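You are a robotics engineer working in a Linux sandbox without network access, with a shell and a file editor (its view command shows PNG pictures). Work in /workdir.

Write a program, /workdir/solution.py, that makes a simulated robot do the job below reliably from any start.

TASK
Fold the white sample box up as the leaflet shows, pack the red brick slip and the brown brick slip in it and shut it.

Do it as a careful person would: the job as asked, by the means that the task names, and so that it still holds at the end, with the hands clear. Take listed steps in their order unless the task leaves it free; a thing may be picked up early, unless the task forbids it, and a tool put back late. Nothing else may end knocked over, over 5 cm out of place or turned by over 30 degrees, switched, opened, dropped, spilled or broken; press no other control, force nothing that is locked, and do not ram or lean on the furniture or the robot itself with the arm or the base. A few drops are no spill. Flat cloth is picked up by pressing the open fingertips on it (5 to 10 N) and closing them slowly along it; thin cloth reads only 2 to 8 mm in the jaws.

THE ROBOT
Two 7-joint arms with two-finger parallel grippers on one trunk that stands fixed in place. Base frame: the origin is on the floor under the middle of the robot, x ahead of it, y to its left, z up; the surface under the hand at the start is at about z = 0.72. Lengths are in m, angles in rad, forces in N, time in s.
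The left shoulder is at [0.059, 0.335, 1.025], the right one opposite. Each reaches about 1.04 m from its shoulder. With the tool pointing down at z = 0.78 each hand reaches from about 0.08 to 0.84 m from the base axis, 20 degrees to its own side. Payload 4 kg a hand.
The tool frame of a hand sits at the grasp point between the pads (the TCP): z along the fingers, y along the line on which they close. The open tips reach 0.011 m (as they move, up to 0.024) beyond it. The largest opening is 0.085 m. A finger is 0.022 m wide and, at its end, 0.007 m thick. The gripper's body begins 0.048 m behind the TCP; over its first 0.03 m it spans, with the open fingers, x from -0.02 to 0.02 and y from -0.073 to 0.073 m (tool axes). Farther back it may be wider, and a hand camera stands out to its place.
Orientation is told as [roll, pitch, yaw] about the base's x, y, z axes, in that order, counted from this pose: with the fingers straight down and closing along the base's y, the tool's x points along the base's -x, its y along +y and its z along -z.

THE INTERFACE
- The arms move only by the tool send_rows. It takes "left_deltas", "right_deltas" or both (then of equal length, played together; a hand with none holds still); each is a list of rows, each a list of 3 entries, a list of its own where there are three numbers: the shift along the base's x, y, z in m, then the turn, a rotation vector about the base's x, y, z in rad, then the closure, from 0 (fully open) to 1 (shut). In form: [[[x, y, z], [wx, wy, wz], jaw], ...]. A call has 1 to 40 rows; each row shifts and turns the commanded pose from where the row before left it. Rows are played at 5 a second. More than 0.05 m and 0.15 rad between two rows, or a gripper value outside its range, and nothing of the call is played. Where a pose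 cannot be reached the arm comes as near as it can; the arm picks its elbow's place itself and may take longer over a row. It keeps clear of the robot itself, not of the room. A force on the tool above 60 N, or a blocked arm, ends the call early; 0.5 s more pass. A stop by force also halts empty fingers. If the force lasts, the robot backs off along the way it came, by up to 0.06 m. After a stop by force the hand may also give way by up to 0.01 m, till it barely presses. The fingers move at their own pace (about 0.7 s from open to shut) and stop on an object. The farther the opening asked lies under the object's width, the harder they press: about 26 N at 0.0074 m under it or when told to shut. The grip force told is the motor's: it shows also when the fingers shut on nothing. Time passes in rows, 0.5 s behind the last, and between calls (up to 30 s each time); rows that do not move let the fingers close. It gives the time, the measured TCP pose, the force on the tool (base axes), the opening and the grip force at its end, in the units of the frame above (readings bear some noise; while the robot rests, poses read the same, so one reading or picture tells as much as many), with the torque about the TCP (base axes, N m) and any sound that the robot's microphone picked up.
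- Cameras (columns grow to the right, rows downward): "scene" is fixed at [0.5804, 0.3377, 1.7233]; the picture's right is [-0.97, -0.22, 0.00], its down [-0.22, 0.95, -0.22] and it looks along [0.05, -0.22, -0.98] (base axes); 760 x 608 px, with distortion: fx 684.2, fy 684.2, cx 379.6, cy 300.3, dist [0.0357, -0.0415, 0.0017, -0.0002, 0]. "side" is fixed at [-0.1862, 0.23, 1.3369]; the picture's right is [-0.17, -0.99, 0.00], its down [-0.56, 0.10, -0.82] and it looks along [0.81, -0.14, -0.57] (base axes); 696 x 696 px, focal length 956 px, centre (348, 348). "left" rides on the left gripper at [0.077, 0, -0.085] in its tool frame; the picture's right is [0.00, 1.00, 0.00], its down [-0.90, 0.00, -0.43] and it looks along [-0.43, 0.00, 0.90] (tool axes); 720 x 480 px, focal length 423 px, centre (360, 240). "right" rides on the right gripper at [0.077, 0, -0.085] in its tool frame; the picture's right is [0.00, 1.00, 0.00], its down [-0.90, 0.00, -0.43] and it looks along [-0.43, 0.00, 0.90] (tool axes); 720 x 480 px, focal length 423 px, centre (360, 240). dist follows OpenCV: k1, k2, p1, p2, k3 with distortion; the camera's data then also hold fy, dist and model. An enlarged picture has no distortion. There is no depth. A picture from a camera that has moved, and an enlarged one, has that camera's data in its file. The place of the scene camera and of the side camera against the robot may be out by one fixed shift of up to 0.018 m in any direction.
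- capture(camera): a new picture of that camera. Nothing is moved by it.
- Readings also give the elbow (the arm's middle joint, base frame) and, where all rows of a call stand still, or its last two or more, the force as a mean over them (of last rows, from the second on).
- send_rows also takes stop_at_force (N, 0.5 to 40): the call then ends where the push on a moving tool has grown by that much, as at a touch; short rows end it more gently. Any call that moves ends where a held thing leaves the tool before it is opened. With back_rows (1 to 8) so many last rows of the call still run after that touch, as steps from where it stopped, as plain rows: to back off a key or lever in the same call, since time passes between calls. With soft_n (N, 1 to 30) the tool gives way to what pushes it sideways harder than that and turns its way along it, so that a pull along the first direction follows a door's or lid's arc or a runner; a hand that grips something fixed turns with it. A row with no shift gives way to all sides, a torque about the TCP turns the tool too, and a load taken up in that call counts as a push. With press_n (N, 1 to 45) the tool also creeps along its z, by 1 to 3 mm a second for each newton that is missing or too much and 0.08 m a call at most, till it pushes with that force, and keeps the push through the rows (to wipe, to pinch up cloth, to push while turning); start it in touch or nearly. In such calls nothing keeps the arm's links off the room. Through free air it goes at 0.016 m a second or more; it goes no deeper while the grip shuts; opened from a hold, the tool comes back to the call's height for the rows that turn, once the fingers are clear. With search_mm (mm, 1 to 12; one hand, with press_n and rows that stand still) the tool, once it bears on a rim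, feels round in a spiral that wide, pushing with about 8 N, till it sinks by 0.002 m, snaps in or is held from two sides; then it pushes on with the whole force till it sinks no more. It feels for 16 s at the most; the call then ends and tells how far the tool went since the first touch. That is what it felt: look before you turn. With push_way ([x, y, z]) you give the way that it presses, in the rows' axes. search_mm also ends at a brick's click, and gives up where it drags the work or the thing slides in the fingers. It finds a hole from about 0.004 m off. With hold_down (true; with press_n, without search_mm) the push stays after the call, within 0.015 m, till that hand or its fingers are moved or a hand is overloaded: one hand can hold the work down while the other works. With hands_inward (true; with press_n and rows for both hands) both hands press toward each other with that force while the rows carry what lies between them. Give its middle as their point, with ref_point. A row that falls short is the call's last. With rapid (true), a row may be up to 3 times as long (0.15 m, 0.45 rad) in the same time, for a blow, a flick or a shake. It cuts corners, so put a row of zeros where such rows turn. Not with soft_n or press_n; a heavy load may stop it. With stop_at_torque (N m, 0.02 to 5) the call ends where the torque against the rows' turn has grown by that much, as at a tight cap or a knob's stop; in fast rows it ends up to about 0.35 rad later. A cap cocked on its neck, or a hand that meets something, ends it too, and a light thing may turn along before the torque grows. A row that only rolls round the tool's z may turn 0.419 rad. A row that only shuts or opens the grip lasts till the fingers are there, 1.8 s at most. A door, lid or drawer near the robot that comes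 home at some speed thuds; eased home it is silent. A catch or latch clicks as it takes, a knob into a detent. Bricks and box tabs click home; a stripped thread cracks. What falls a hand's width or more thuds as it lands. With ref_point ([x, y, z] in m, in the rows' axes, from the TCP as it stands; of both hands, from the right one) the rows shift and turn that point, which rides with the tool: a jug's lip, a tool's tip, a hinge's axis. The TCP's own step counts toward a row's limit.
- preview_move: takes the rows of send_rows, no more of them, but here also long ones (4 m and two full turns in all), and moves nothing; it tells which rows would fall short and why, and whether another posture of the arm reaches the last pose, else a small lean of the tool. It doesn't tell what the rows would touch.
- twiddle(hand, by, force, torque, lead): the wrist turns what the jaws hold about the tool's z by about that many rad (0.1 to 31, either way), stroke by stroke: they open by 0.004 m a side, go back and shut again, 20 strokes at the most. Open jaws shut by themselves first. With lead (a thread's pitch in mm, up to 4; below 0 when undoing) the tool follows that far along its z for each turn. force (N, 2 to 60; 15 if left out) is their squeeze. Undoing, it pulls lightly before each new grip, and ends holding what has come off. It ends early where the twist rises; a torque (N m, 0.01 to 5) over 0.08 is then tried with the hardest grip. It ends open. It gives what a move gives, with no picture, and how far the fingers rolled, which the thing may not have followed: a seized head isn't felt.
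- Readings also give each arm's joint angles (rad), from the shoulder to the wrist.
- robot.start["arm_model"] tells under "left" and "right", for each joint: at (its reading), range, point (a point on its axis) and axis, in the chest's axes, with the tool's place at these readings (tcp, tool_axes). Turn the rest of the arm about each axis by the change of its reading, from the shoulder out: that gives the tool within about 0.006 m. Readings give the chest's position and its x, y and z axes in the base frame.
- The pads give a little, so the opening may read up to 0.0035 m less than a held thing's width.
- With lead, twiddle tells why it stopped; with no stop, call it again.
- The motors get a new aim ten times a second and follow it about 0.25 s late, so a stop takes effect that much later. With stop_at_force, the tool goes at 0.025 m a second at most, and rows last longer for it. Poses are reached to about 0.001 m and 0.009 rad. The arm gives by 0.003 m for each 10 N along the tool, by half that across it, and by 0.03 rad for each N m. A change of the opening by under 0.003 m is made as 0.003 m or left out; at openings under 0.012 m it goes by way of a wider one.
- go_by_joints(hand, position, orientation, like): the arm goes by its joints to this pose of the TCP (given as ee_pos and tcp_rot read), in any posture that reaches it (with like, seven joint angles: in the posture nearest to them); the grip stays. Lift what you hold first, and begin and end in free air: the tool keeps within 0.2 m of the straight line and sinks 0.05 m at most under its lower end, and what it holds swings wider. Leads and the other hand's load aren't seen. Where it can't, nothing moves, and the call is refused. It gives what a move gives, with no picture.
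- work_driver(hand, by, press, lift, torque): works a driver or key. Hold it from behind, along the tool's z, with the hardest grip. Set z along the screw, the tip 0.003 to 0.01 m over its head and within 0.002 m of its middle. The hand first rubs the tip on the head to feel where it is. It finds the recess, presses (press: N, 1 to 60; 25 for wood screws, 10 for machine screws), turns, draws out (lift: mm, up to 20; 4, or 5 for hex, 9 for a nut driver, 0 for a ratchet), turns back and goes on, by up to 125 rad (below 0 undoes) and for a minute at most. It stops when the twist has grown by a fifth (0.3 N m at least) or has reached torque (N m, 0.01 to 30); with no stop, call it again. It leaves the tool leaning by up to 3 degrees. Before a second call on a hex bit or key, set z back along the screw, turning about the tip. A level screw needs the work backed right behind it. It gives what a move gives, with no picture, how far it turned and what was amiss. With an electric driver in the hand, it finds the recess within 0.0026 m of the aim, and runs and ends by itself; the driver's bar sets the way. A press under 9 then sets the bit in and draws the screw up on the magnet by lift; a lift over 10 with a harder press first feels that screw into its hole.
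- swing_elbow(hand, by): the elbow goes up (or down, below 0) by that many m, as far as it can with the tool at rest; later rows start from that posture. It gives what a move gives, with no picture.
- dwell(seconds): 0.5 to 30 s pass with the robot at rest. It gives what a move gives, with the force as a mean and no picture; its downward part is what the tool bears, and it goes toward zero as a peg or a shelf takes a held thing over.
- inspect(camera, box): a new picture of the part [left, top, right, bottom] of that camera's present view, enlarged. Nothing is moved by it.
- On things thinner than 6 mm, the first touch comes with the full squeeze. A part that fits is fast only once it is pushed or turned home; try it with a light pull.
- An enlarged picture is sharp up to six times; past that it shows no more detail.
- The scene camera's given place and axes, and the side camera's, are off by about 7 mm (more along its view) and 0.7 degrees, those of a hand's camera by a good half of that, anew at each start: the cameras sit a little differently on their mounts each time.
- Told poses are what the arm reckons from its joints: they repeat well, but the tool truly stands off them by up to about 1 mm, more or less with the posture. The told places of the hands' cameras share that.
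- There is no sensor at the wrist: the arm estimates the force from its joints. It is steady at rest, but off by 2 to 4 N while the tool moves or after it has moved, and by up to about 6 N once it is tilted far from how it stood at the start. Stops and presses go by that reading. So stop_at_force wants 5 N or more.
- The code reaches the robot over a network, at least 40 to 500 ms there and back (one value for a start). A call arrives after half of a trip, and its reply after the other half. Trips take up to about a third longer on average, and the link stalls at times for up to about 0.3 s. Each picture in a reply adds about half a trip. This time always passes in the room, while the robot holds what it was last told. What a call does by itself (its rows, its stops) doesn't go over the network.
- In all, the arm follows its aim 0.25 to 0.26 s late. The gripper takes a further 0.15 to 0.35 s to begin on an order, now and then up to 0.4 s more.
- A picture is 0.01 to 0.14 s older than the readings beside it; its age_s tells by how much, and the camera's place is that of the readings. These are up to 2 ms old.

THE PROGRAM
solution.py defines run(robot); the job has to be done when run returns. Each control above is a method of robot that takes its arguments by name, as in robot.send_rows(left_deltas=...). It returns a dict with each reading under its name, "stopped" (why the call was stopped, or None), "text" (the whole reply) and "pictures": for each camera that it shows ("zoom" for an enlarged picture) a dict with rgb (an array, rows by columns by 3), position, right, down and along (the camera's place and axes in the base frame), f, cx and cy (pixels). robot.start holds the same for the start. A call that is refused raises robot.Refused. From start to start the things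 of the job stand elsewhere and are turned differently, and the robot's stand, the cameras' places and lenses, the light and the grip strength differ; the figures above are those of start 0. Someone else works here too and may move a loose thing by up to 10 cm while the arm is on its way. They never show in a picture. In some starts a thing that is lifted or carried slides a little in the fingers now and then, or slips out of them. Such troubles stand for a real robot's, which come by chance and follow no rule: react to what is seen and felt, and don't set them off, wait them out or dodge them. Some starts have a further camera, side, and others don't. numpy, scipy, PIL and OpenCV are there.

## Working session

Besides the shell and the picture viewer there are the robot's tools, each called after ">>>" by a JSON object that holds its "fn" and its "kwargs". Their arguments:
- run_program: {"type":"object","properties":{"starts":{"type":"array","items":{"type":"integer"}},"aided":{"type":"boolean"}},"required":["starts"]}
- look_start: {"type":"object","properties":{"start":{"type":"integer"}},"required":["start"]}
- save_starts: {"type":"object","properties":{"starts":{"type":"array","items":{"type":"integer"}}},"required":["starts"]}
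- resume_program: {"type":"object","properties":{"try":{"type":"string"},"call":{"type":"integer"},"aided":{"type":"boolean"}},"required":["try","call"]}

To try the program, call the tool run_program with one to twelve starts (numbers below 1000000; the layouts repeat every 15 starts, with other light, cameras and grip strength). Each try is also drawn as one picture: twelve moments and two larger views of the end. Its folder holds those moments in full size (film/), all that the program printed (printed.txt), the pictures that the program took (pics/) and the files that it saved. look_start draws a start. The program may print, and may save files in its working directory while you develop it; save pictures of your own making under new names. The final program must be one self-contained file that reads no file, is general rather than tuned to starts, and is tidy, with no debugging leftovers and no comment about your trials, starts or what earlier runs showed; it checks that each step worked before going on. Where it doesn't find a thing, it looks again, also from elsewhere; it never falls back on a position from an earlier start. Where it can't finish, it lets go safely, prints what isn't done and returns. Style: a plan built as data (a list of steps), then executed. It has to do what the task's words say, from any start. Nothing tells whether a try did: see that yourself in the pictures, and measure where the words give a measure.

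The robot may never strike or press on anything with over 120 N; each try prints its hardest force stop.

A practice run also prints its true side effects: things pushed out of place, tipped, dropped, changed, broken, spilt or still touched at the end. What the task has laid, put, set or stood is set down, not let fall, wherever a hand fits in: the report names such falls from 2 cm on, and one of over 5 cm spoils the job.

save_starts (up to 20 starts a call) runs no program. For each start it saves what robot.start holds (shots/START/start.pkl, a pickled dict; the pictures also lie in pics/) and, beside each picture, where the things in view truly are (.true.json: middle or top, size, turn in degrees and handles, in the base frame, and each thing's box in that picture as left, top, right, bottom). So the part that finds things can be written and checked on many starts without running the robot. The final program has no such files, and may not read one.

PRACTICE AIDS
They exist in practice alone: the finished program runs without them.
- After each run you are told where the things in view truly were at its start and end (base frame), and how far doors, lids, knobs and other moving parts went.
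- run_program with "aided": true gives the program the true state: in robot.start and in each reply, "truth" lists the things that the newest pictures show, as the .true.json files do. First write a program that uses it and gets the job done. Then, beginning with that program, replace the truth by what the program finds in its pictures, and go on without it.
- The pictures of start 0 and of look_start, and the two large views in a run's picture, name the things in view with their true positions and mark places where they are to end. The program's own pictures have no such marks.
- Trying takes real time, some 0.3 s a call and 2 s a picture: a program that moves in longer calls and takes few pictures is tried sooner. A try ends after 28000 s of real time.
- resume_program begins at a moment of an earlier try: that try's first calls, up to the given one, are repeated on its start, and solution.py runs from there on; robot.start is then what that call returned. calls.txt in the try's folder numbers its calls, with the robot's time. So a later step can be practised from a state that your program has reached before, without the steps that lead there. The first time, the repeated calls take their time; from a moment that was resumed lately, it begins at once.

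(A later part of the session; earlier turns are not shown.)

>>> {"fn": "run_program", "kwargs": {"starts": [4,2,5,11], "aided": true}}

```text
start 4: the program ran to its end; ended at 46 s after 23 calls; force stops 0; side effects: none; picture: runs/059_start4/film.png
truly, at the start (base frame, m): white sample box middle [0.55, 0.057, 0.721], turned -53.0 degrees; red brick slip middle [0.37, -0.039, 0.73], turned 128.0 degrees; white sample box inside top [0.551, 0.058, 0.723], turned -53.0 degrees; brown brick slip middle [0.505, -0.145, 0.73], turned -18.0 degrees; white sample box left back ear middle [0.564, 0.194, 0.721], turned to 0.0 degrees (shut 90.0, open 0.0); white sample box left side middle [0.489, 0.138, 0.721], turned to 0.0 degrees (shut 90.0, open 0.0); white sample box back wall middle [0.625, 0.113, 0.721], turned to -0.0 degrees (shut 90.0, open 0.0); white sample box left lid wing middle [0.643, 0.241, 0.721], turned to 0.0 degrees (shut 90.0, open 0.0); white sample box left front ear middle [0.413, 0.081, 0.721], turned to 0.0 degrees (shut 90.0, open 0.0); white sample box right front ear middle [0.534, -0.08, 0.721], turned to 0.0 degrees (shut 90.0, open 0.0); white sample box lid middle [0.696, 0.167, 0.721], turned to 0.0 degrees (shut 90.0, open 0.0); white sample box front wall middle [0.475, 0.001, 0.721], turned to -0.0 degrees (shut 90.0, open 0.0); white sample box wall top middle [0.457, -0.013, 0.721], turned to 0.0 degrees (shut 90.0, open 0.0); white sample box inner wall middle [0.438, -0.026, 0.721], turned to 0.0 degrees (shut 90.0, open 0.0); white sample box right back ear middle [0.685, 0.032, 0.721], turned to 0.0 degrees (shut 90.0, open 0.0); white sample box right side middle [0.611, -0.024, 0.721], turned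 to 0.0 degrees (shut 90.0, open 0.0)
truly, at the end (base frame, m): white sample box middle [0.55, 0.057, 0.721], turned -53.0 degrees; red brick slip middle [0.37, -0.039, 0.73], turned 128.0 degrees; white sample box inside top [0.551, 0.058, 0.723], turned -53.0 degrees; brown brick slip middle [0.505, -0.145, 0.73], turned -18.0 degrees; white sample box right front ear middle [0.534, -0.08, 0.721], turned to 0.0 degrees (shut 90.0, open 0.0); white sample box left back ear middle [0.564, 0.194, 0.721], turned to 0.0 degrees (shut 90.0, open 0.0); white sample box right side middle [0.611, -0.024, 0.721], turned to 0.0 degrees (shut 90.0, open 0.0); white sample box left side middle [0.489, 0.138, 0.721], turned to 0.0 degrees (shut 90.0, open 0.0); white sample box front wall middle [0.475, 0.001, 0.721], turned to -0.0 degrees (shut 90.0, open 0.0); white sample box wall top middle [0.457, -0.013, 0.721], turned to 0.0 degrees (shut 90.0, open 0.0); white sample box left lid wing middle [0.643, 0.241, 0.721], turned to 0.0 degrees (shut 90.0, open 0.0); white sample box inner wall middle [0.438, -0.026, 0.721], turned to 0.0 degrees (shut 90.0, open 0.0); white sample box back wall middle [0.625, 0.113, 0.721], turned to -0.0 degrees (shut 90.0, open 0.0); white sample box lid middle [0.696, 0.167, 0.721], turned to 0.0 degrees (shut 90.0, open 0.0); white sample box right back ear middle [0.685, 0.032, 0.721], turned to 0.0 degrees (shut 90.0, open 0.0); white sample box left front ear middle [0.413, 0.081, 0.721], turned to 0.0 degrees (shut 90.0, open 0.0)
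truly, parts that move: white sample box left back ear turns from 90 (shut) to 0 (open) degrees: 0 at the start, 0 to 0 on the way, 0 at the end; white sample box left side turns from 90 (shut) to 0 (open) degrees: 0 at the start, 0 to 0 on the way, 0 at the end; white sample box back wall turns from 90 (shut) to 0 (open) degrees: -0 at the start, -0 to -0 on the way, -0 at the end; white sample box left lid wing turns from 90 (shut) to 0 (open) degrees: 0 at the start, 0 to 0 on the way, 0 at the end; white sample box left front ear turns from 90 (shut) to 0 (open) degrees: 0 at the start, 0 to 0 on the way, 0 at the end; white sample box right front ear turns from 90 (shut) to 0 (open) degrees: 0 at the start, 0 to 0 on the way, 0 at the end; white sample box lid turns from 90 (shut) to 0 (open) degrees: 0 at the start, 0 to 0 on the way, 0 at the end; white sample box front wall turns from 90 (shut) to 0 (open) degrees: -0 at the start, -0 to -0 on the way, -0 at the end

start 2: the program ran to its end; ended at 38 s after 23 calls; force stops 0; side effects: none; picture: runs/059_start2/film.png
truly, at the start (base frame, m): white sample box middle [0.596, 0.158, 0.721], turned -73.0 degrees; red brick slip middle [0.381, -0.023, 0.73], turned 143.0 degrees; white sample box inside top [0.598, 0.158, 0.723], turned -73.0 degrees; brown brick slip middle [0.522, -0.074, 0.73], turned 40.0 degrees; white sample box left side middle [0.566, 0.254, 0.721], turned to 0.0 degrees (shut 90.0, open 0.0); white sample box left front ear middle [0.475, 0.225, 0.721], turned to 0.0 degrees (shut 90.0, open 0.0); white sample box left back ear middle [0.654, 0.282, 0.721], turned to 0.0 degrees (shut 90.0, open 0.0); white sample box front wall middle [0.506, 0.129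, 0.721], turned to -0.0 degrees (shut 90.0, open 0.0); white sample box left lid wing middle [0.745, 0.3, 0.721], turned to 0.0 degrees (shut 90.0, open 0.0); white sample box wall top middle [0.485, 0.123, 0.721], turned to 0.0 degrees (shut 90.0, open 0.0); white sample box back wall middle [0.685, 0.186, 0.721], turned to -0.0 degrees (shut 90.0, open 0.0); white sample box inner wall middle [0.463, 0.116, 0.721], turned to 0.0 degrees (shut 90.0, open 0.0); white sample box right front ear middle [0.536, 0.033, 0.721], turned to 0.0 degrees (shut 90.0, open 0.0); leaflet middle [0.806, -0.144, 0.853], turned -134.0 degrees; white sample box lid middle [0.77, 0.212, 0.721], turned to 0.0 degrees (shut 90.0, open 0.0); white sample box right side middle [0.626, 0.061, 0.721], turned to 0.0 degrees (shut 90.0, open 0.0)
truly, at the end (base frame, m): white sample box middle [0.596, 0.158, 0.721], turned -73.0 degrees; red brick slip middle [0.381, -0.023, 0.73], turned 143.0 degrees; white sample box inside top [0.598, 0.158, 0.723], turned -73.0 degrees; brown brick slip middle [0.522, -0.074, 0.73], turned 40.0 degrees; white sample box right side middle [0.626, 0.061, 0.721], turned to 0.0 degrees (shut 90.0, open 0.0); white sample box right front ear middle [0.536, 0.033, 0.721], turned to 0.0 degrees (shut 90.0, open 0.0); white sample box left side middle [0.566, 0.254, 0.721], turned to 0.0 degrees (shut 90.0, open 0.0); white sample box left back ear middle [0.654, 0.282, 0.721], turned to 0.0 degrees (shut 90.0, open 0.0); white sample box front wall middle [0.506, 0.129, 0.721], turned to -0.0 degrees (shut 90.0, open 0.0); white sample box left front ear middle [0.475, 0.225, 0.721], turned to 0.0 degrees (shut 90.0, open 0.0); white sample box right back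 ear middle [0.715, 0.089, 0.721], turned to 0.0 degrees (shut 90.0, open 0.0); white sample box wall top middle [0.485, 0.123, 0.721], turned to 0.0 degrees (shut 90.0, open 0.0); white sample box back wall middle [0.685, 0.186, 0.721], turned to -0.0 degrees (shut 90.0, open 0.0); white sample box left lid wing middle [0.745, 0.3, 0.721], turned to 0.0 degrees (shut 90.0, open 0.0); white sample box inner wall middle [0.463, 0.116, 0.721], turned to 0.0 degrees (shut 90.0, open 0.0); white sample box lid middle [0.77, 0.212, 0.721], turned to 0.0 degrees (shut 90.0, open 0.0)
truly, parts that move: white sample box left side turns from 90 (shut) to 0 (open) degrees: 0 at the start, 0 to 0 on the way, 0 at the end; white sample box left front ear turns from 90 (shut) to 0 (open) degrees: 0 at the start, 0 to 0 on the way, 0 at the end; white sample box left back ear turns from 90 (shut) to 0 (open) degrees: 0 at the start, 0 to 0 on the way, 0 at the end; white sample box front wall turns from 90 (shut) to 0 (open) degrees: -0 at the start, -0 to -0 on the way, -0 at the end; white sample box left lid wing turns from 90 (shut) to 0 (open) degrees: 0 at the start, 0 to 0 on the way, 0 at the end; white sample box wall top turns from 90 (shut) to 0 (open) degrees: 0 at the start, 0 to 0 on the way, 0 at the end; white sample box back wall turns from 90 (shut) to 0 (open) degrees: -0 at the start, -0 to -0 on the way, -0 at the end; white sample box inner wall turns from 90 (shut) to 0 (open) degrees: 0 at the start, 0 to 0 on the way, 0 at the end

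start 5: the program ran to its end; ended at 44 s after 23 calls; force stops 0; side effects: none; picture: runs/059_start5/film.png
truly, at the start (base frame, m): white sample box middle [0.547, 0.174, 0.721], turned -63.0 degrees; red brick slip middle [0.359, 0.036, 0.73], turned 14.0 degrees; white sample box inside top [0.548, 0.175, 0.723], turned -63.0 degrees; brown brick slip middle [0.58, -0.096, 0.73], turned -95.0 degrees; white sample box left side middle [0.5, 0.264, 0.721], turned to 0.0 degrees (shut 90.0, open 0.0); white sample box left front ear middle [0.416, 0.22, 0.721], turned to 0.0 degrees (shut 90.0, open 0.0); white sample box right front ear middle [0.509, 0.041, 0.721], turned to 0.0 degrees (shut 90.0, open 0.0); white sample box left back ear middle [0.583, 0.306, 0.721], turned to 0.0 degrees (shut 90.0, open 0.0); white sample box front wall middle [0.463, 0.131, 0.721], turned to -0.0 degrees (shut 90.0, open 0.0); white sample box wall top middle [0.443, 0.12, 0.721], turned to 0.0 degrees (shut 90.0, open 0.0); white sample box inner wall middle [0.423, 0.11, 0.721], turned to 0.0 degrees (shut 90.0, open 0.0); white sample box back wall middle [0.63, 0.217, 0.721], turned to -0.0 degrees (shut 90.0, open 0.0); white sample box right side middle [0.593, 0.084, 0.721], turned to 0.0 degrees (shut 90.0, open 0.0); white sample box left lid wing middle [0.668, 0.34, 0.721], turned to 0.0 degrees (shut 90.0, open 0.0); white sample box lid middle [0.708, 0.258, 0.721], turned to 0.0 degrees (shut 90.0, open 0.0); white sample box right back ear middle [0.676, 0.127, 0.721], turned to 0.0 degrees (shut 90.0, open 0.0)
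truly, at the end (base frame, m): white sample box middle [0.547, 0.174, 0.721], turned -63.0 degrees; red brick slip middle [0.359, 0.036, 0.73], turned 14.0 degrees; white sample box inside top [0.548, 0.175, 0.723], turned -63.0 degrees; brown brick slip middle [0.58, -0.096, 0.73], turned -95.0 degrees; white sample box right front ear middle [0.509, 0.041, 0.721], turned to 0.0 degrees (shut 90.0, open 0.0); white sample box left back ear middle [0.583, 0.306, 0.721], turned to 0.0 degrees (shut 90.0, open 0.0); white sample box right side middle [0.593, 0.084, 0.721], turned to 0.0 degrees (shut 90.0, open 0.0); white sample box left side middle [0.5, 0.264, 0.721], turned to 0.0 degrees (shut 90.0, open 0.0); white sample box front wall middle [0.463, 0.131, 0.721], turned to -0.0 degrees (shut 90.0, open 0.0); white sample box wall top middle [0.443, 0.12, 0.721], turned to 0.0 degrees (shut 90.0, open 0.0); white sample box left lid wing middle [0.668, 0.34, 0.721], turned to 0.0 degrees (shut 90.0, open 0.0); white sample box inner wall middle [0.423, 0.11, 0.721], turned to 0.0 degrees (shut 90.0, open 0.0); white sample box back wall middle [0.63, 0.217, 0.721], turned to -0.0 degrees (shut 90.0, open 0.0); white sample box right back ear middle [0.676, 0.127, 0.721], turned to 0.0 degrees (shut 90.0, open 0.0); white sample box left front ear middle [0.416, 0.22, 0.721], turned to 0.0 degrees (shut 90.0, open 0.0); white sample box lid middle [0.708, 0.258, 0.721], turned to 0.0 degrees (shut 90.0, open 0.0)
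truly, parts that move: white sample box left side turns from 90 (shut) to 0 (open) degrees: 0 at the start, 0 to 0 on the way, 0 at the end; white sample box left front ear turns from 90 (shut) to 0 (open) degrees: 0 at the start, 0 to 0 on the way, 0 at the end; white sample box right front ear turns from 90 (shut) to 0 (open) degrees: 0 at the start, 0 to 0 on the way, 0 at the end; white sample box left back ear turns from 90 (shut) to 0 (open) degrees: 0 at the start, 0 to 0 on the way, 0 at the end; white sample box front wall turns from 90 (shut) to 0 (open) degrees: -0 at the start, -0 to -0 on the way, -0 at the end; white sample box wall top turns from 90 (shut) to 0 (open) degrees: 0 at the start, 0 to 0 on the way, 0 at the end; white sample box inner wall turns from 90 (shut) to 0 (open) degrees: 0 at the start, 0 to 0 on the way, 0 at the end; white sample box back wall turns from 90 (shut) to 0 (open) degrees: -0 at the start, -0 to -0 on the way, -0 at the end

start 11: the program ran to its end; ended at 43 s after 23 calls; force stops 0; side effects: none; picture: runs/059_start11/film.png
truly, at the start (base frame, m): white sample box middle [0.591, 0.161, 0.721], turned -72.0 degrees; red brick slip middle [0.413, 0.035, 0.73], turned -106.0 degrees; white sample box inside top [0.592, 0.161, 0.723], turned -72.0 degrees; brown brick slip middle [0.522, -0.185, 0.73], turned -135.0 degrees; white sample box left front ear middle [0.469, 0.227, 0.721], turned to 0.0 degrees (shut 90.0, open 0.0); white sample box right front ear middle [0.533, 0.035, 0.721], turned to 0.0 degrees (shut 90.0, open 0.0); white sample box left side middle [0.559, 0.257, 0.721], turned to 0.0 degrees (shut 90.0, open 0.0); white sample box front wall middle [0.502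, 0.131, 0.721], turned to -0.0 degrees (shut 90.0, open 0.0); white sample box wall top middle [0.48, 0.124, 0.721], turned to 0.0 degrees (shut 90.0, open 0.0); white sample box inner wall middle [0.459, 0.117, 0.721], turned to 0.0 degrees (shut 90.0, open 0.0); white sample box left back ear middle [0.647, 0.286, 0.721], turned to 0.0 degrees (shut 90.0, open 0.0); white sample box right side middle [0.623, 0.065, 0.721], turned to 0.0 degrees (shut 90.0, open 0.0); white sample box back wall middle [0.68, 0.191, 0.721], turned to -0.0 degrees (shut 90.0, open 0.0); white sample box right back ear middle [0.711, 0.095, 0.721], turned to 0.0 degrees (shut 90.0, open 0.0); white sample box left lid wing middle [0.737, 0.306, 0.721], turned to 0.0 degrees (shut 90.0, open 0.0); white sample box lid middle [0.764, 0.219, 0.721], turned to 0.0 degrees (shut 90.0, open 0.0)
truly, at the end (base frame, m): white sample box middle [0.591, 0.161, 0.721], turned -72.0 degrees; red brick slip middle [0.413, 0.035, 0.73], turned -106.0 degrees; white sample box inside top [0.592, 0.161, 0.723], turned -72.0 degrees; brown brick slip middle [0.522, -0.185, 0.73], turned -135.0 degrees; white sample box right front ear middle [0.533, 0.035, 0.721], turned to 0.0 degrees (shut 90.0, open 0.0); white sample box right side middle [0.623, 0.065, 0.721], turned to 0.0 degrees (shut 90.0, open 0.0); white sample box left side middle [0.559, 0.257, 0.721], turned to 0.0 degrees (shut 90.0, open 0.0); white sample box left back ear middle [0.647, 0.286, 0.721], turned to 0.0 degrees (shut 90.0, open 0.0); white sample box front wall middle [0.502, 0.131, 0.721], turned to -0.0 degrees (shut 90.0, open 0.0); white sample box left front ear middle [0.469, 0.227, 0.721], turned to 0.0 degrees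 (shut 90.0, open 0.0); white sample box wall top middle [0.48, 0.124, 0.721], turned to 0.0 degrees (shut 90.0, open 0.0); white sample box right back ear middle [0.711, 0.095, 0.721], turned to 0.0 degrees (shut 90.0, open 0.0); white sample box back wall middle [0.68, 0.191, 0.721], turned to -0.0 degrees (shut 90.0, open 0.0); white sample box left lid wing middle [0.737, 0.306, 0.721], turned to 0.0 degrees (shut 90.0, open 0.0); white sample box inner wall middle [0.459, 0.117, 0.721], turned to 0.0 degrees (shut 90.0, open 0.0); white sample box lid middle [0.764, 0.219, 0.721], turned to 0.0 degrees (shut 90.0, open 0.0)
truly, parts that move: white sample box left front ear turns from 90 (shut) to 0 (open) degrees: 0 at the start, 0 to 0 on the way, 0 at the end; white sample box right front ear turns from 90 (shut) to 0 (open) degrees: 0 at the start, 0 to 0 on the way, 0 at the end; white sample box left side turns from 90 (shut) to 0 (open) degrees: 0 at the start, 0 to 0 on the way, 0 at the end; white sample box front wall turns from 90 (shut) to 0 (open) degrees: -0 at the start, -0 to -0 on the way, -0 at the end; white sample box wall top turns from 90 (shut) to 0 (open) degrees: 0 at the start, 0 to 0 on the way, 0 at the end; white sample box inner wall turns from 90 (shut) to 0 (open) degrees: 0 at the start, 0 to 0 on the way, 0 at the end; white sample box left back ear turns from 90 (shut) to 0 (open) degrees: 0 at the start, 0 to 0 on the way, 0 at the end; white sample box right side turns from 90 (shut) to 0 (open) degrees: 0 at the start, 0 to 0 on the way, 0 at the end
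```

```bash
cd /workdir; ls; ls dev; ls runs | tail -20; for d in runs/059_*; do echo == $d; grep -v "^ #" $d/log.txt | head -30; done
```

```text
dev
pics
runs
shots
solution.py
start0
v
b.sh
c1.py
c2.py
c3.py
c4.py
c5.py
core.py
dbg.py
e1.py
e10.py
e2.py
e3.py
e4.py
e5.py
e6.py
e7.py
e8.py
e9.py
ex.py
eyes.py
eyes_056.bak
fake.py
fitc.py
geo.py
job.py
job_054.bak
job_056.bak
job_iwcrease.bak
job_wtcrease.bak
lib0.py
m.py
maps.py
model.py
model_054.bak
off.py
plan.py
poses.pkl
rp.py
see.py
see_056.bak
sheet.py
steps.py
sw.py
sw2.py
t1.py
t2.py
top.py
truth.py
vis.py
049_start0
050_start0
051_start0
052_start0
053_start0
054_start0
055_start1
055_start11
055_start14
055_start2
055_start5
055_start7
056_start2
056_start4
057_start4
058_start2
059_start11
059_start2
059_start4
059_start5
== runs/059_start11
== find the things (call 0)
SURVEY t=23 box[591,161,-72] err[-0.1,-2.3] 0.5  red[63,-208] e1 brown[306,-174] e0
  cams scene[-0.7,-0.2,0.2,-6.1,-4.3,-1.0] right[-0.0,0.1,0.5,1.4,1.2,3.3] left[-0.4,0.3,-0.2,-3.0,1.1,-4.3] side[0.0,0.0,0.0,0.0,0.0,0.0]
left [-2.1,-0.2] 0.3 127 46
right [-1.0,-0.9] 0.8 93 24
left [1.6,0.5] 0.4 122 14
right [-1.6,-1.3] 0.5 160 27
left [-2.3,-0.5] 0.2 87 37
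right [-0.7,-1.5] 0.6 76 30
left [1.7,0.1] 0.4 103 16
right [-2.0,-1.0] 0.5 132 29
== runs/059_start2
== find the things (call 0)
SURVEY t=18 box[596,158,-73] err[-0.7,-1.1] 0.3  red[109,-259] e1 brown[199,-139] e1
  cams scene[-0.3,0.1,-1.5,-27.2,-6.3,-12.1] right[0.1,-0.1,0.1,0.3,3.9,1.7] left[-0.4,0.2,-0.4,3.4,-1.1,4.5] side[0.0,0.0,0.0,0.0,0.0,0.0]
left [-0.0,0.1] 0.1 157 22
right [-0.9,0.8] 0.4 91 27
left [0.7,0.6] 0.0 113 24
right [-1.5,0.3] 0.1 162 12
left [0.0,0.1] 0.1 123 9
right [0.5,1.0] 0.3 56 34
left [-0.1,1.0] -0.0 104 16
right [-1.0,0.4] 0.1 105 27
== runs/059_start4
== find the things (call 0)
SURVEY t=21 box[550,57,-53] err[0.6,1.0] 0.1  red[-31,-199] e4 brown[133,-155] e4
  cams scene[-0.7,0.0,-0.2,7.0,-4.0,-11.6] right[-0.3,-0.1,0.9,-3.6,4.3,-5.3] left[0.1,0.1,-0.2,-0.4,2.6,8.6] side[0.0,0.0,0.0,0.0,0.0,0.0]
left [0.4,1.4] -0.1 128 23
right [1.2,0.8] 0.6 105 17
left [1.6,1.1] 0.1 112 9
right [2.8,0.5] 0.1 168 5
left [0.8,1.5] -0.0 110 10
right [0.6,0.7] 0.5 86 25
left [1.3,0.9] 0.0 104 12
right [2.7,1.2] 0.1 138 10
== runs/059_start5
== find the things (call 0)
SURVEY t=23 box[547,174,-63] err[-0.7,1.0] 0.3  red[36,-228] e4 brown[253,-94] e3
  cams scene[0.7,0.1,0.0,-1.0,-17.1,-4.9] right[-0.5,-0.2,0.4,-0.4,-2.1,12.3] left[0.1,0.1,-0.4,5.3,-1.6,3.2] side[0.0,0.0,0.0,0.0,0.0,0.0]
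left [0.2,0.6] 0.1 148 18
right [1.8,1.4] 0.5 98 18
left [0.5,1.4] -0.0 117 3
right [1.1,1.0] 0.2 171 8
left [0.4,0.9] -0.1 114 22
right [1.7,0.8] 0.4 69 34
left [0.5,1.4] -0.0 106 5
right [1.0,1.7] 0.1 133 13
```

```bash
cd /workdir/dev; wc -l *.py; cat core.py
```

```text
    41 c1.py
     7 c2.py
     6 c3.py
    24 c4.py
    27 c5.py
   211 core.py
    23 dbg.py
     8 e1.py
    10 e10.py
     2 e2.py
     6 e3.py
     4 e4.py
     4 e5.py
    17 e6.py
     9 e7.py
     6 e8.py
     6 e9.py
    18 ex.py
   273 eyes.py
    20 fake.py
    25 fitc.py
    25 geo.py
   547 job.py
    50 lib0.py
    11 m.py
    14 maps.py
   178 model.py
    39 off.py
    77 plan.py
    31 rp.py
   300 see.py
    20 sheet.py
    86 steps.py
    20 sw.py
     7 sw2.py
    20 t1.py
    18 t2.py
    10 top.py
    55 truth.py
    16 vis.py
  2271 total
import copy
import functools
import itertools
import re

import numpy as np
import cv2
from scipy.optimize import least_squares
from scipy.spatial.transform import Rotation

HANDS = ("left", "right")
UP = np.array([0.0, 0.0, 1.0])


class Failed(Exception):
    """A step did not work out."""


def other(hand):
    return HANDS[hand == "left"]


def side_of(hand):
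    return 1 if hand == "left" else -1


def vec(*values):
    return np.array(values, float)


def unit(v):
    return v / np.maximum(np.linalg.norm(v, axis=-1, keepdims=True), 1e-9)


def heading(degrees):
    a = np.radians(degrees)
    return np.stack([np.cos(a), np.sin(a), np.zeros_like(a)], -1)


def turn(axis, degrees):
    return cv2.Rodrigues(np.asarray(axis, float) * np.radians(degrees))[0]


def wrap(degrees):
    return (degrees + 180.0) % 360.0 - 180.0


# ---------------------------------------------------------------- the hand
# A pose is [x, y, z, lean x, lean y, yaw, gap]: the point between the ends of the fingers, the way
# in which the hand leans from there, the side on which its camera stands, and the jaws' opening.

OPEN = 85.0
FINGER_WIDTH, FINGER_THICKNESS = 22.0, 7.0
JOINT_STIFFNESS = vec(875, 875, 875, 875, 330, 330, 330)


def finger_length(gap):
    """How far the fingers end beyond the TCP; they swing on links as they open."""
    return np.sqrt(57.15 ** 2 - (np.asarray(gap) / 2 - 4.9) ** 2) * 0.964 - 31.3


def tool_axes(pose):
    pose = np.asarray(pose, float)
    flat = pose.reshape(-1, 7)
    x = heading(flat[:, 5])
    upright = np.stack([x, np.cross(-UP, x), np.broadcast_to(-UP, x.shape)], -1)
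    lean = np.radians(np.stack([-flat[:, 4], flat[:, 3], 0 * flat[:, 3]], -1))
    return (Rotation.from_rotvec(lean).as_matrix() @ upright).reshape(pose.shape[:-1] + (3, 3))


def pose_of(point, axes, near, gap):
    """The pose with these tool axes whose yaw is the nearest to a given one."""
    lean = unit(-axes[:2, 2]) * np.degrees(np.arccos(np.clip(-axes[2, 2], -1, 1)))
    x = Rotation.from_rotvec(np.radians([lean[1], -lean[0], 0])).apply(axes[:, 0])
    return np.r_[point, lean, near + wrap(np.degrees(np.arctan2(x[1], x[0])) - near), gap]


def swung(pose, centre, rotation):
    return pose_of(centre + rotation @ (pose[:3] - centre), rotation @ tool_axes(pose), pose[5], pose[6])


def tcp_of(pose):
    return pose[..., :3] - tool_axes(pose)[..., 2] * finger_length(pose[..., 6:7])


def tip_corners(pose):
    """Corners of the end of the shut fingers, from the pose's point."""
    corners = vec(*[(i * FINGER_WIDTH / 2, j * FINGER_THICKNESS, 0) for i in (-1, 1) for j in (-1, 1)])
    return corners @ tool_axes(pose).T


def placed(pose, point):
    return np.r_[point, pose[3:]]


def shifted(pose, by):
    return placed(pose, pose[:3] + by)


def gapped(pose, gap):
    return np.r_[pose[:6], gap]


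class Arms:
    """Moves the hands along lists of poses and keeps what they last read."""

    def __init__(self, robot):
        self.robot = robot
        self.reply = robot.start
        self.aim, self.clicks = {}, 0
        self.settle(*HANDS)

    def pose(self, hand):
        axes = Rotation.from_euler("xyz", self.reply[hand + "_tcp_rot"]).as_matrix() @ np.diag([-1.0, 1.0, -1.0])
        tcp = 1000 * vec(*self.reply[hand + "_ee_pos"])
        gap = self.aim[hand][6] if hand in self.aim else min(self.width(hand), OPEN)
        roll = np.degrees(self.reply[hand + "_joint angles"][6])
        near = self.aim[hand][5] if hand in self.aim else (-roll if hand == "left" else roll)
        return pose_of(tcp + axes[:, 2] * finger_length(gap), axes, near, gap)

    def force(self, hand):
        return vec(*self.reply[hand + "_contact_force"])

    def width(self, hand):
        return 1000 * self.reply[hand + "_width"]

    def give(self, hand):
        """How far the finger ends yield to a force on them, in mm per N."""
        model = self.robot.start["arm_model"][hand]
        points, axes = np.array(model["point"] + [model["tcp"]]), unit(np.array(model["axis"]))
        for i, change in enumerate(vec(*self.reply[hand + "_joint angles"]) - model["at"]):
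            rotation = turn(axes[i], np.degrees(change))
            points[i + 1:] = (points[i + 1:] - points[i]) @ rotation.T + points[i]
            axes[i + 1:] = axes[i + 1:] @ rotation.T
        along = tool_axes(self.aim[hand])[:, 2]
        levers = np.cross(axes, points[7] + along * finger_length(0) / 1000 - points[:7])
        return 1000 * levers.T @ (levers / JOINT_STIFFNESS[:, None]) + 0.25 * np.outer(along, along)

    def settle(self, *hands):
        """Counts further moves from where the hands stand."""
        for hand in hands:
            self.aim[hand] = self.pose(hand)

    @staticmethod
    def samples(start, ways, step):
        """The poses at the rows' ends; both hands come to their next goals together."""
        poses = {hand: [start[hand]] for hand in ways}
        for goals in zip(*ways.values()):
            legs = [(poses[hand][-1], goal) for hand, goal in zip(ways, goals)]
            length = max(np.linalg.norm(tcp_of(b) - tcp_of(a)) for a, b in legs)
            angle = max(np.linalg.norm((b - a)[3:5]) + abs(b[5] - a[5]) for a, b in legs)
            count = int(np.ceil(max(length / step, angle / 8.3, 1e-3)))
            for hand, (a, b) in zip(ways, legs):
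                poses[hand] += [a + (b - a) * (i + 1) / count for i in range(count)]
        return {hand: np.array(p) for hand, p in poses.items()}

    @staticmethod
    def rows(poses):
        axes = tool_axes(poses)
        shifts = np.diff(tcp_of(poses), axis=0) / 1000
        turns = Rotation.from_matrix(axes[1:] @ axes[:-1].transpose(0, 2, 1)).as_rotvec()
        jaws = np.clip(1 - poses[1:, 6] / OPEN, 0, 1)
        return [[s.tolist(), t.tolist(), float(j)] for s, t, j in zip(shifts, turns, jaws)]

    def move(self, ways, step=40.0, insist=3, **options):
        """Plays the ways of one hand or both, to their ends or to a touch that was asked for.

        insist: how often to go on where card has only slipped along between the jaws.
        """
        poses = self.samples(self.aim, ways, step)
        count = max(len(p) for p in poses.values())
        for first in range(0, count - 1, 40):
            part = {hand: p[first:first + 41] for hand, p in poses.items()}
            self.reply = self.robot.send_rows(**{h + "_deltas": self.rows(p) for h, p in part.items()}, **options)
            self.aim.update({hand: p[-1] for hand, p in part.items()})
            self.clicks += self.reply["text"].count("click")
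            stop = self.reply["stopped"] or ""
            if stop or "as far as the arm can" in self.reply["text"]:
                aim, row = dict(self.aim), re.search(r"row (\d+)", stop)
                self.settle(*(HANDS if stop else ways))
                if "stop_at_force" in options:
                    return
                if not insist or "left the tool" not in stop:
                    raise Failed(stop or "a hand could not get there")
                done = min(first + int(row.group(1)) if row else first + 40, count - 1)
                rest = {h: list(poses[h][done:]) if h in poses else [aim[h]] * (count - done) for h in HANDS}
                return self.move(rest, step * 1.01, insist - 1, **options)

    def straighten(self, hand):
        """Takes the arm of an upright hand by its joints to the posture with the elbow on top."""
        line = self.aim[hand][:3] - SHOULDERS[hand]
        side, ahead = side_of(hand), np.degrees(np.arctan2(line[1], line[0]))
        like = np.radians([-side * ahead, 30, 0, 70, 0, 80, side * (ahead - self.aim[hand][5])])
        self.reply = self.robot.go_by_joints(hand=hand, position=list(self.reply[hand + "_ee_pos"]),
                                             orientation=list(self.reply[hand + "_tcp_rot"]), like=like.tolist())
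        self.settle(hand)

    def balls(self, camera):
        """Centres and radii of balls that cover what a camera may see of the hands and arms as they stand."""
        balls = []
        for hand in HANDS:
            pose = self.pose(hand)
            centres = posture(hand, pose)[0][:len(BALLS)]
            if hand == camera:
                fingers = np.c_[centres, BALLS[:, 3] + 3][:2 * len(FINGER_BALLS)]
                balls += [fingers, (fingers[2:] + fingers[:-2]) / 2, fingers[:2] + np.r_[tool_axes(pose) @ (6, 0, 8), -5]]
                continue
            elbow = 1000 * vec(*self.reply[hand + "_elbow"])
            arm = np.vstack([np.linspace(centres[WRIST_BALL], elbow, 7), np.linspace(elbow, SHOULDERS[hand], 9)])
            balls += [np.c_[centres, BALLS[:, 3] + 4], np.c_[arm, [62] * len(arm)]]
        return np.vstack(balls)
```

```bash
cd /workdir/dev; cat model.py plan.py steps.py
```

```text
# ---------------------------------------------------------------- the things
# The box's frame: origin on the table under the middle of the floor, y toward the lid, x to the right.
# Each panel: its parent, the way out from its hinge, the hinge's distance that way, its flat outline.

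TABLE = 720.0
CARD = 3.0
CREASE = 250.0
SLIPS = ("red", "brown")


def mirrored(outline):
    return [(-x, y) for x, y in reversed(outline)]


def symmetric(half):
    return half + mirrored(half)


SIDE = [(81.5, -70.6), (121, -70.6), (121, 70.6), (81.5, 70.6)]
FRONT_EAR = [(84.5, -70.6), (84.5, -120), (109.5, -120), (119, -99.5), (119, -70.6)]
BACK_EAR = [(84.5, 70.6), (119, 70.6), (119, 95.5), (109, 116.2), (84.5, 116.2)]
WING = [(77.2, 118.5), (84, 120.4), (93, 128), (101.4, 140), (107.3, 152), (107.3, 232.3), (77.2, 243.8)]
PANELS = {
    "floor": (None, None, None, symmetric([(81.5, -74), (81.5, 74)])),
    "right side": ("floor", (1, 0), 81.5, SIDE),
    "left side": ("floor", (-1, 0), 81.5, mirrored(SIDE)),
    "right front ear": ("right side", (0, -1), 70.6, FRONT_EAR),
    "left front ear": ("left side", (0, -1), 70.6, mirrored(FRONT_EAR)),
    "right back ear": ("right side", (0, 1), 70.6, BACK_EAR),
    "left back ear": ("left side", (0, 1), 70.6, mirrored(BACK_EAR)),
    "front wall": ("floor", (0, -1), 74.0, symmetric([(83.5, -113.3), (83.5, -74)])),
    "wall top": ("front wall", (0, -1), 113.3, symmetric([(79, -120), (79, -113.3)])),
    "inner wall": ("wall top", (0, -1), 120.0,
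                   symmetric([(28, -156.5), (30, -159.5), (59, -159.5), (61, -156.5), (76, -156.5), (79, -120)])),
    "back wall": ("floor", (0, 1), 74.0, symmetric([(81.5, 74), (81.5, 113.2)])),
    "lid": ("back wall", (0, 1), 113.2, symmetric([(77.2, 113.2), (77.2, 251.2)])),
    "right lid wing": ("lid", (1, 0), 77.2, WING),
    "left lid wing": ("lid", (-1, 0), 77.2, mirrored(WING)),
    "lid flap": ("lid", (0, 1), 251.2, symmetric([(71, 251.2), (60, 281)])),
}


def along_outline(outline, spacing):
    """Points spread along a closed outline, and the outward normals there."""
    corners = np.array(outline, float)
    points, normals = [], []
    for a, b in zip(corners, np.roll(corners, -1, 0)):
        count = max(int(np.linalg.norm(b - a) / spacing + 0.5), 1)
        points += [a + (b - a) * (i + 0.5) / count for i in range(count)]
        normals += [unit(vec(b[1] - a[1], a[0] - b[0]))] * count
    return np.array(points), np.array(normals)


@functools.lru_cache(None)
def rim(outline, thickness):
    """Points along the edges of both faces of a slab, and the way that the edge runs at each."""
    points, normals = along_outline(outline, 7)
    return (np.vstack([np.c_[points, [face * thickness / 2] * len(points)] for face in (-1, 1)]),
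            np.tile(np.cross(UP, np.c_[normals, [0] * len(points)]), (2, 1)))


@functools.lru_cache(None)
def bounds(outline, thickness):
    """The outward normals of the planes that bound a slab, and how far out they lie."""
    corners = cv2.convexHull(np.float32(outline))[:, 0]
    normals = (np.roll(corners, -1, 0) - corners)[:, ::-1] * (1, -1)
    return np.vstack([np.pad(normals, ((0, 0), (0, 1))), UP, -UP]), np.r_[(normals * corners).sum(1), thickness / 2, thickness / 2]


@functools.lru_cache(None)
def blank():
    """The flat box short of its cut edges, in cells of a quarter of a millimetre around the middle one."""
    cells = np.zeros((2401, 2401), np.uint8)
    for *_, outline in PANELS.values():
        cv2.fillPoly(cells, [np.int32(4 * np.array(outline) + 1200.5)], 1)
    return cv2.erode(cells, np.ones((3, 3))) > 0


class Thing:
    """Something made of slabs, each a rotation, a shift, a flat outline and a thickness."""

    def __init__(self, origin, yaw):
        self.origin, self.yaw = np.array(origin, float), float(yaw)

    def moved(self, x, y, yaw=0.0):
        thing = copy.copy(self)
        thing.origin, thing.yaw = self.origin + (x, y, 0), self.yaw + yaw
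        return thing

    def way(self, x, y, z=0.0):
        return turn(UP, self.yaw) @ vec(x, y, z)

    def at(self, x, y, z=0.0):
        return self.origin + self.way(x, y, z)

    def local(self, points):
        return (points - self.origin) @ turn(UP, self.yaw)

    def plain(self, flat):
        return True

    def solids(self):
        """The corners of each slab."""
        return [np.array([(x, y, z) for x, y in outline for z in (-thickness / 2, thickness / 2)]) @ rotation.T + shift
                for rotation, shift, outline, thickness in self.slabs()]

    def edges(self):
        """Points along the upper edges of all slabs."""
        return np.vstack([along_outline(outline, 14)[0] @ rotation[:, :2].T + shift + UP * thickness / 2
                          for rotation, shift, outline, thickness in self.slabs()])

    def standing(self):
        points = self.edges()
        return points[points[:, 2] > TABLE + 9.5]


class Slip(Thing):
    LENGTH, WIDTH, HEIGHT = 92.0, 50.0, 20.0

    def slabs(self):
        outline = symmetric([(self.LENGTH / 2, -self.WIDTH / 2), (self.LENGTH / 2, self.WIDTH / 2)])
        return [(turn(UP, self.yaw), self.origin + UP * self.HEIGHT / 2, outline, self.HEIGHT)]


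class Leaflet(Thing):
    """Its origin is the middle of its foot; it faces along its -y and leans back."""
    WIDTH, SLOPE, LEAN = 420.0, 293.0, 25.0

    def slabs(self):
        rotation = turn(UP, self.yaw) @ turn((1, 0, 0), 90 - self.LEAN)
        return [(rotation, self.origin, symmetric([(self.WIDTH / 2, 0), (self.WIDTH / 2, self.SLOPE)]), 1.0)]

    def distance(self, points):
        """From its face and from all that is behind it."""
        x, up, ahead = np.moveaxis((points - self.origin) @ self.slabs()[0][0], -1, 0)
        return np.linalg.norm(np.maximum([abs(x) - self.WIDTH / 2, up - self.SLOPE, ahead], 0), axis=0)


class Box(Thing):
    """Where the box lies and how far each panel is folded."""

    def __init__(self, origin, yaw, angles=None):
        super().__init__(origin, yaw)
        self.angles = {**dict.fromkeys(PANELS, 0.0), **(angles or {})}

    def folded(self, angles):
        return Box(self.origin, self.yaw, {**self.angles, **angles})

    def plain(self, flat):
        x, y = np.int32(np.clip(4 * flat + 1200.5, 0, 2400)).T
        return blank()[y, x]

    @staticmethod
    def family(names):
        """The numbers of these panels and of all that hang on them."""
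        names = set(names)
        for name, (parent, *_) in PANELS.items():
            names |= {name} if parent in names else set()
        return [i for i, name in enumerate(PANELS) if name in names]

    def frames(self):
        """For each panel the rotation and shift that take its flat points (z = 0 in mid-card) into the room."""
        frames = {"floor": (turn(UP, self.yaw), self.origin + UP * CARD / 2)}
        for name, (parent, out, distance, _) in PANELS.items():
            if parent:
                rotation, shift = frames[parent]
                hinge, fold = vec(*out, 0) * distance, turn((out[1], -out[0], 0), self.angles[name])
                frames[name] = rotation @ fold, shift + rotation @ (hinge - fold @ hinge)
        return frames

    def on(self, name, points, height=0.0):
        rotation, shift = self.frames()[name]
        return np.asarray(points, float) @ rotation[:, :2].T + rotation[:, 2] * height + shift

    def slabs(self):
        return [(*frame, PANELS[name][3], CARD) for name, frame in self.frames().items()]


# ---------------------------------------------------------------- room for the arms
# Balls that cover a hand, as x, y, z from the TCP and radius; those off the middle in y move with the jaws.

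SHOULDERS = {"left": vec(59, 335, 1025), "right": vec(59, -335, 1025)}
UPPER_ARM, FOREARM, WRIST = 421.0, 314.0, 309.5
FINGER_BALLS = [(0, 4, 12, 12), (0, 6, -6, 13), (0, 16, -26, 17), (0, 34, -44, 17), (0, 48, -62, 17)]
BODY_BALLS = [(0, 0, -62, 30), (0, 0, -95, 44), (0, 0, -135, 46), (0, 0, -180, 48), (0, 0, -225, 48), (0, 0, -268, 50),
              (0, 0, -310, 54), (80, 0, -90, 27), (55, 0, -108, 18), (56, 26, -165, 26), (56, -26, -165, 26),
              (-50, 0, -105, 22), (-50, 0, -125, 22)]
BALLS = np.array([(x, s * y, z, r) for x, y, z, r in FINGER_BALLS for s in (1, -1)] + BODY_BALLS, float)
SPREAD = np.array([s * k for k in (0.5, 0.5, 0.45, 0.28, 0.12) for s in (1, -1)] + [0] * len(BODY_BALLS))
WRIST_BALL = 2 * len(FINGER_BALLS) + 6
RADII = np.r_[BALLS[:, 3], [50] * 4]


def posture(hand, poses):
    """For each pose: the centres of the balls that cover hand and forearm, and the arm's ease there (below 0: none).

    An arm lacks ease near the ends of its joints, and where the upper arm stands upright or the wrist is straight.
    """
    axes, tcp = tool_axes(poses), tcp_of(poses)
    along = axes[..., 2]
    wrist = tcp - WRIST * along
    line = wrist - SHOULDERS[hand]
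    span = np.linalg.norm(line, axis=-1, keepdims=True)
    ahead = np.clip((span ** 2 + UPPER_ARM ** 2 - FOREARM ** 2) / (2 * span), 0, UPPER_ARM)
    rise = unit(UP - unit(line) * unit(line)[..., 2:])
    elbow = SHOULDERS[hand] + unit(line) * ahead + rise * np.sqrt(UPPER_ARM ** 2 - ahead ** 2)
    forearm, knuckle = unit(wrist - elbow), np.cross(unit(line), rise)
    hinge = np.cross(along, forearm)
    pitch = (hinge * knuckle).sum(-1, keepdims=True)
    bend = np.degrees(np.arctan2(pitch[..., 0], (forearm * along).sum(-1)))
    hinge = hinge * np.sign(pitch) + 0.25 * knuckle
    roll = np.degrees(np.arctan2((hinge * axes[..., 0]).sum(-1), (hinge * axes[..., 1]).sum(-1)))
    twist = poses[..., 5] - np.degrees(np.arctan2(line[..., 1], line[..., 0]))
    stoop = np.degrees(np.arccos(unit(line)[..., 2]) - np.arccos(ahead[..., 0] / UPPER_ARM))
    limits = [(712 - span[..., 0]) / 2, span[..., 0] - 330, 104 - bend, 158 - abs(roll), 165 - abs(twist), 1.5 * (stoop - 6)]
    ease = np.min(limits + [np.maximum(bend / 1.4, 0.1)], 0)
    local = BALLS[:, :3] + SPREAD[:, None] * vec(0, 1, 0) * poses[..., None, 6:7]
    balls = tcp[..., None, :] + np.einsum("...ij,...kj->...ki", axes, local)
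    arm = wrist[..., None, :] + (elbow - wrist)[..., None, :] * vec(0.2, 0.45, 0.7, 1)[:, None]
    return np.concatenate([balls, arm], -2), ease


def distances(a, b):
    """Between all points of a and all of b, over their last but one axes."""
    squares = (a * a).sum(-1)[..., :, None] + (b * b).sum(-1)[..., None, :] - 2 * a @ np.swapaxes(b, -1, -2)
    return np.sqrt(np.maximum(squares, 0))


def room_between(balls, others):
    return (distances(balls, others) - RADII[:, None] - RADII).min((-1, -2))


def room_from(points, balls, skip=0):
    if not len(points):
        return np.full(balls.shape[:-2], 999.0)
    return (distances(balls[..., skip:, :], points).min(-1) - RADII[skip:]).min(-1)


def in_sight(poses, points):
    """For each pose: the share of the points that the hand's camera has in its picture, clear of the fingers."""
    x, y, z = np.moveaxis((points - tcp_of(poses)[:, None]) @ tool_axes(poses) - (77, 0, -85), -1, 0)
    right, down = abs(y / (0.9 * z - 0.43 * x)), (-0.9 * x - 0.43 * z) / (0.9 * z - 0.43 * x)
    return ((right < 0.8) & (-0.53 < down) & (down < np.where(right > 0.22, 0.25, 0.04))).mean(1)


def stances(leans, yaws, gap=0.0):
    """Poses without a place, for all leans and all yaws and their full turns."""
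    yaws = [wrap(yaw) + more for yaw in yaws for more in (-360, 0, 360) if abs(wrap(yaw) + more) < 215]
    return np.array([(0, 0, 0, lean[0], lean[1], yaw, gap) for lean in leans for yaw in yaws], float)


def leans_around(sizes, count=12):
    return [size * heading(a) for size in sizes for a in (np.arange(count) * 360.0 / count if size else [0.0])]


# ---------------------------------------------------------------- the plan

def stands(least):
    return lambda job, name: job.box.angles[name] >= least


def front_raised(job):
    angles = job.box.angles
    return angles["wall top"] + angles["inner wall"] >= 60 and angles["front wall"] >= 7


def front_locked(job):
    return job.box.angles["front wall"] >= 80 and job.arms.clicks > 0


def within_reach(job):
    return np.linalg.norm((job.box.at(0, 182) - LID_PLACE)[:2]) < 200


def lid_shut(job):
    return job.box.angles["back wall"] >= 84 and job.box.angles["back wall"] + job.box.angles["lid"] >= 176


def side_way(name):
    """A side that is bent far over presses its ears outward."""
    return {name: (0, 50, 110), **{name.replace("side", ear): (0, -15, -60) for ear in ("front ear", "back ear")}}


FRONT_WAY = {"front wall": (0, 0, 21, 51, 91), "wall top": (0, 6, 6, 33, 82), "inner wall": (0, 75, 75, 75, 100)}
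LID_WAY = {"back wall": (0, 15, 50, 90, 92), "lid": (0, 0, 20, 50, 92)}

# What is done, how, to what; the angles that panels take on their way; how to tell that it worked.
PLAN = [
    *[(f"fold the {name} up", Job.fold_side, (name,), side_way(name), stands(66)) for name in ("left side", "right side")],
    *[(f"fold the {name} in", Job.fold_ear, (name,), {name: (-80, 130)}, stands(66))
      for name in ("right back ear", "right front ear", "left front ear", "left back ear")],
    ("crease the front", Job.raise_front, (), FRONT_WAY, front_raised),
    ("roll the front over the ears and lock it", Job.roll_front, (), FRONT_WAY, front_locked),
    *[(f"pack the {colour} slip", Job.pack, (colour,), {}, Job.holds) for colour in SLIPS],
    ("bring the lid within reach", Job.draw_near, (), {}, within_reach),
    *[(f"fold the {name} up", Job.fold_lid_flap, (name,), {name: (0, 130)}, stands(least))
      for name, least in (("right lid wing", 76), ("left lid wing", 76), ("lid flap", 48))],
    ("crease the back wall", Job.crease_back, (), LID_WAY, lambda job: job.box.angles["back wall"] >= 5),
    ("shut the lid", Job.shut_lid, (), LID_WAY, lid_shut),
]
TRIES = 4


def attempt(job, words, action, *arguments):
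    """Tells whether an action ran to its end; if not, the hands let go."""
    try:
        action(job, *arguments)
        return True
    except (Failed, job.arms.robot.Refused) as trouble:
        print(f"{words}: {trouble}")
    try:
        job.let_go()
    except (Failed, job.arms.robot.Refused) as trouble:
        print(f"letting go: {trouble}")
    return False


def execute(job, plan):
    """Works through the plan, and gives the steps that are not done."""
    if not any(attempt(job, "find the things", Job.survey) for _ in range(TRIES)):
        return plan
    return execute_steps(job, plan)


def execute_steps(job, plan):
    for index, (words, action, arguments, way, worked) in enumerate(plan):
        job.tried = []
        for _ in range(TRIES):
            job.chosen = None
            attempt(job, words, action, *arguments)
            seen = any(attempt(job, "look at the box", Job.look, way) for _ in range(2))
            if seen and worked(job, *arguments):
                break
            if not seen:
                return plan[index:]
            job.tried += [job.chosen] if job.chosen else []
        else:
            return plan[index:]
    return []
```

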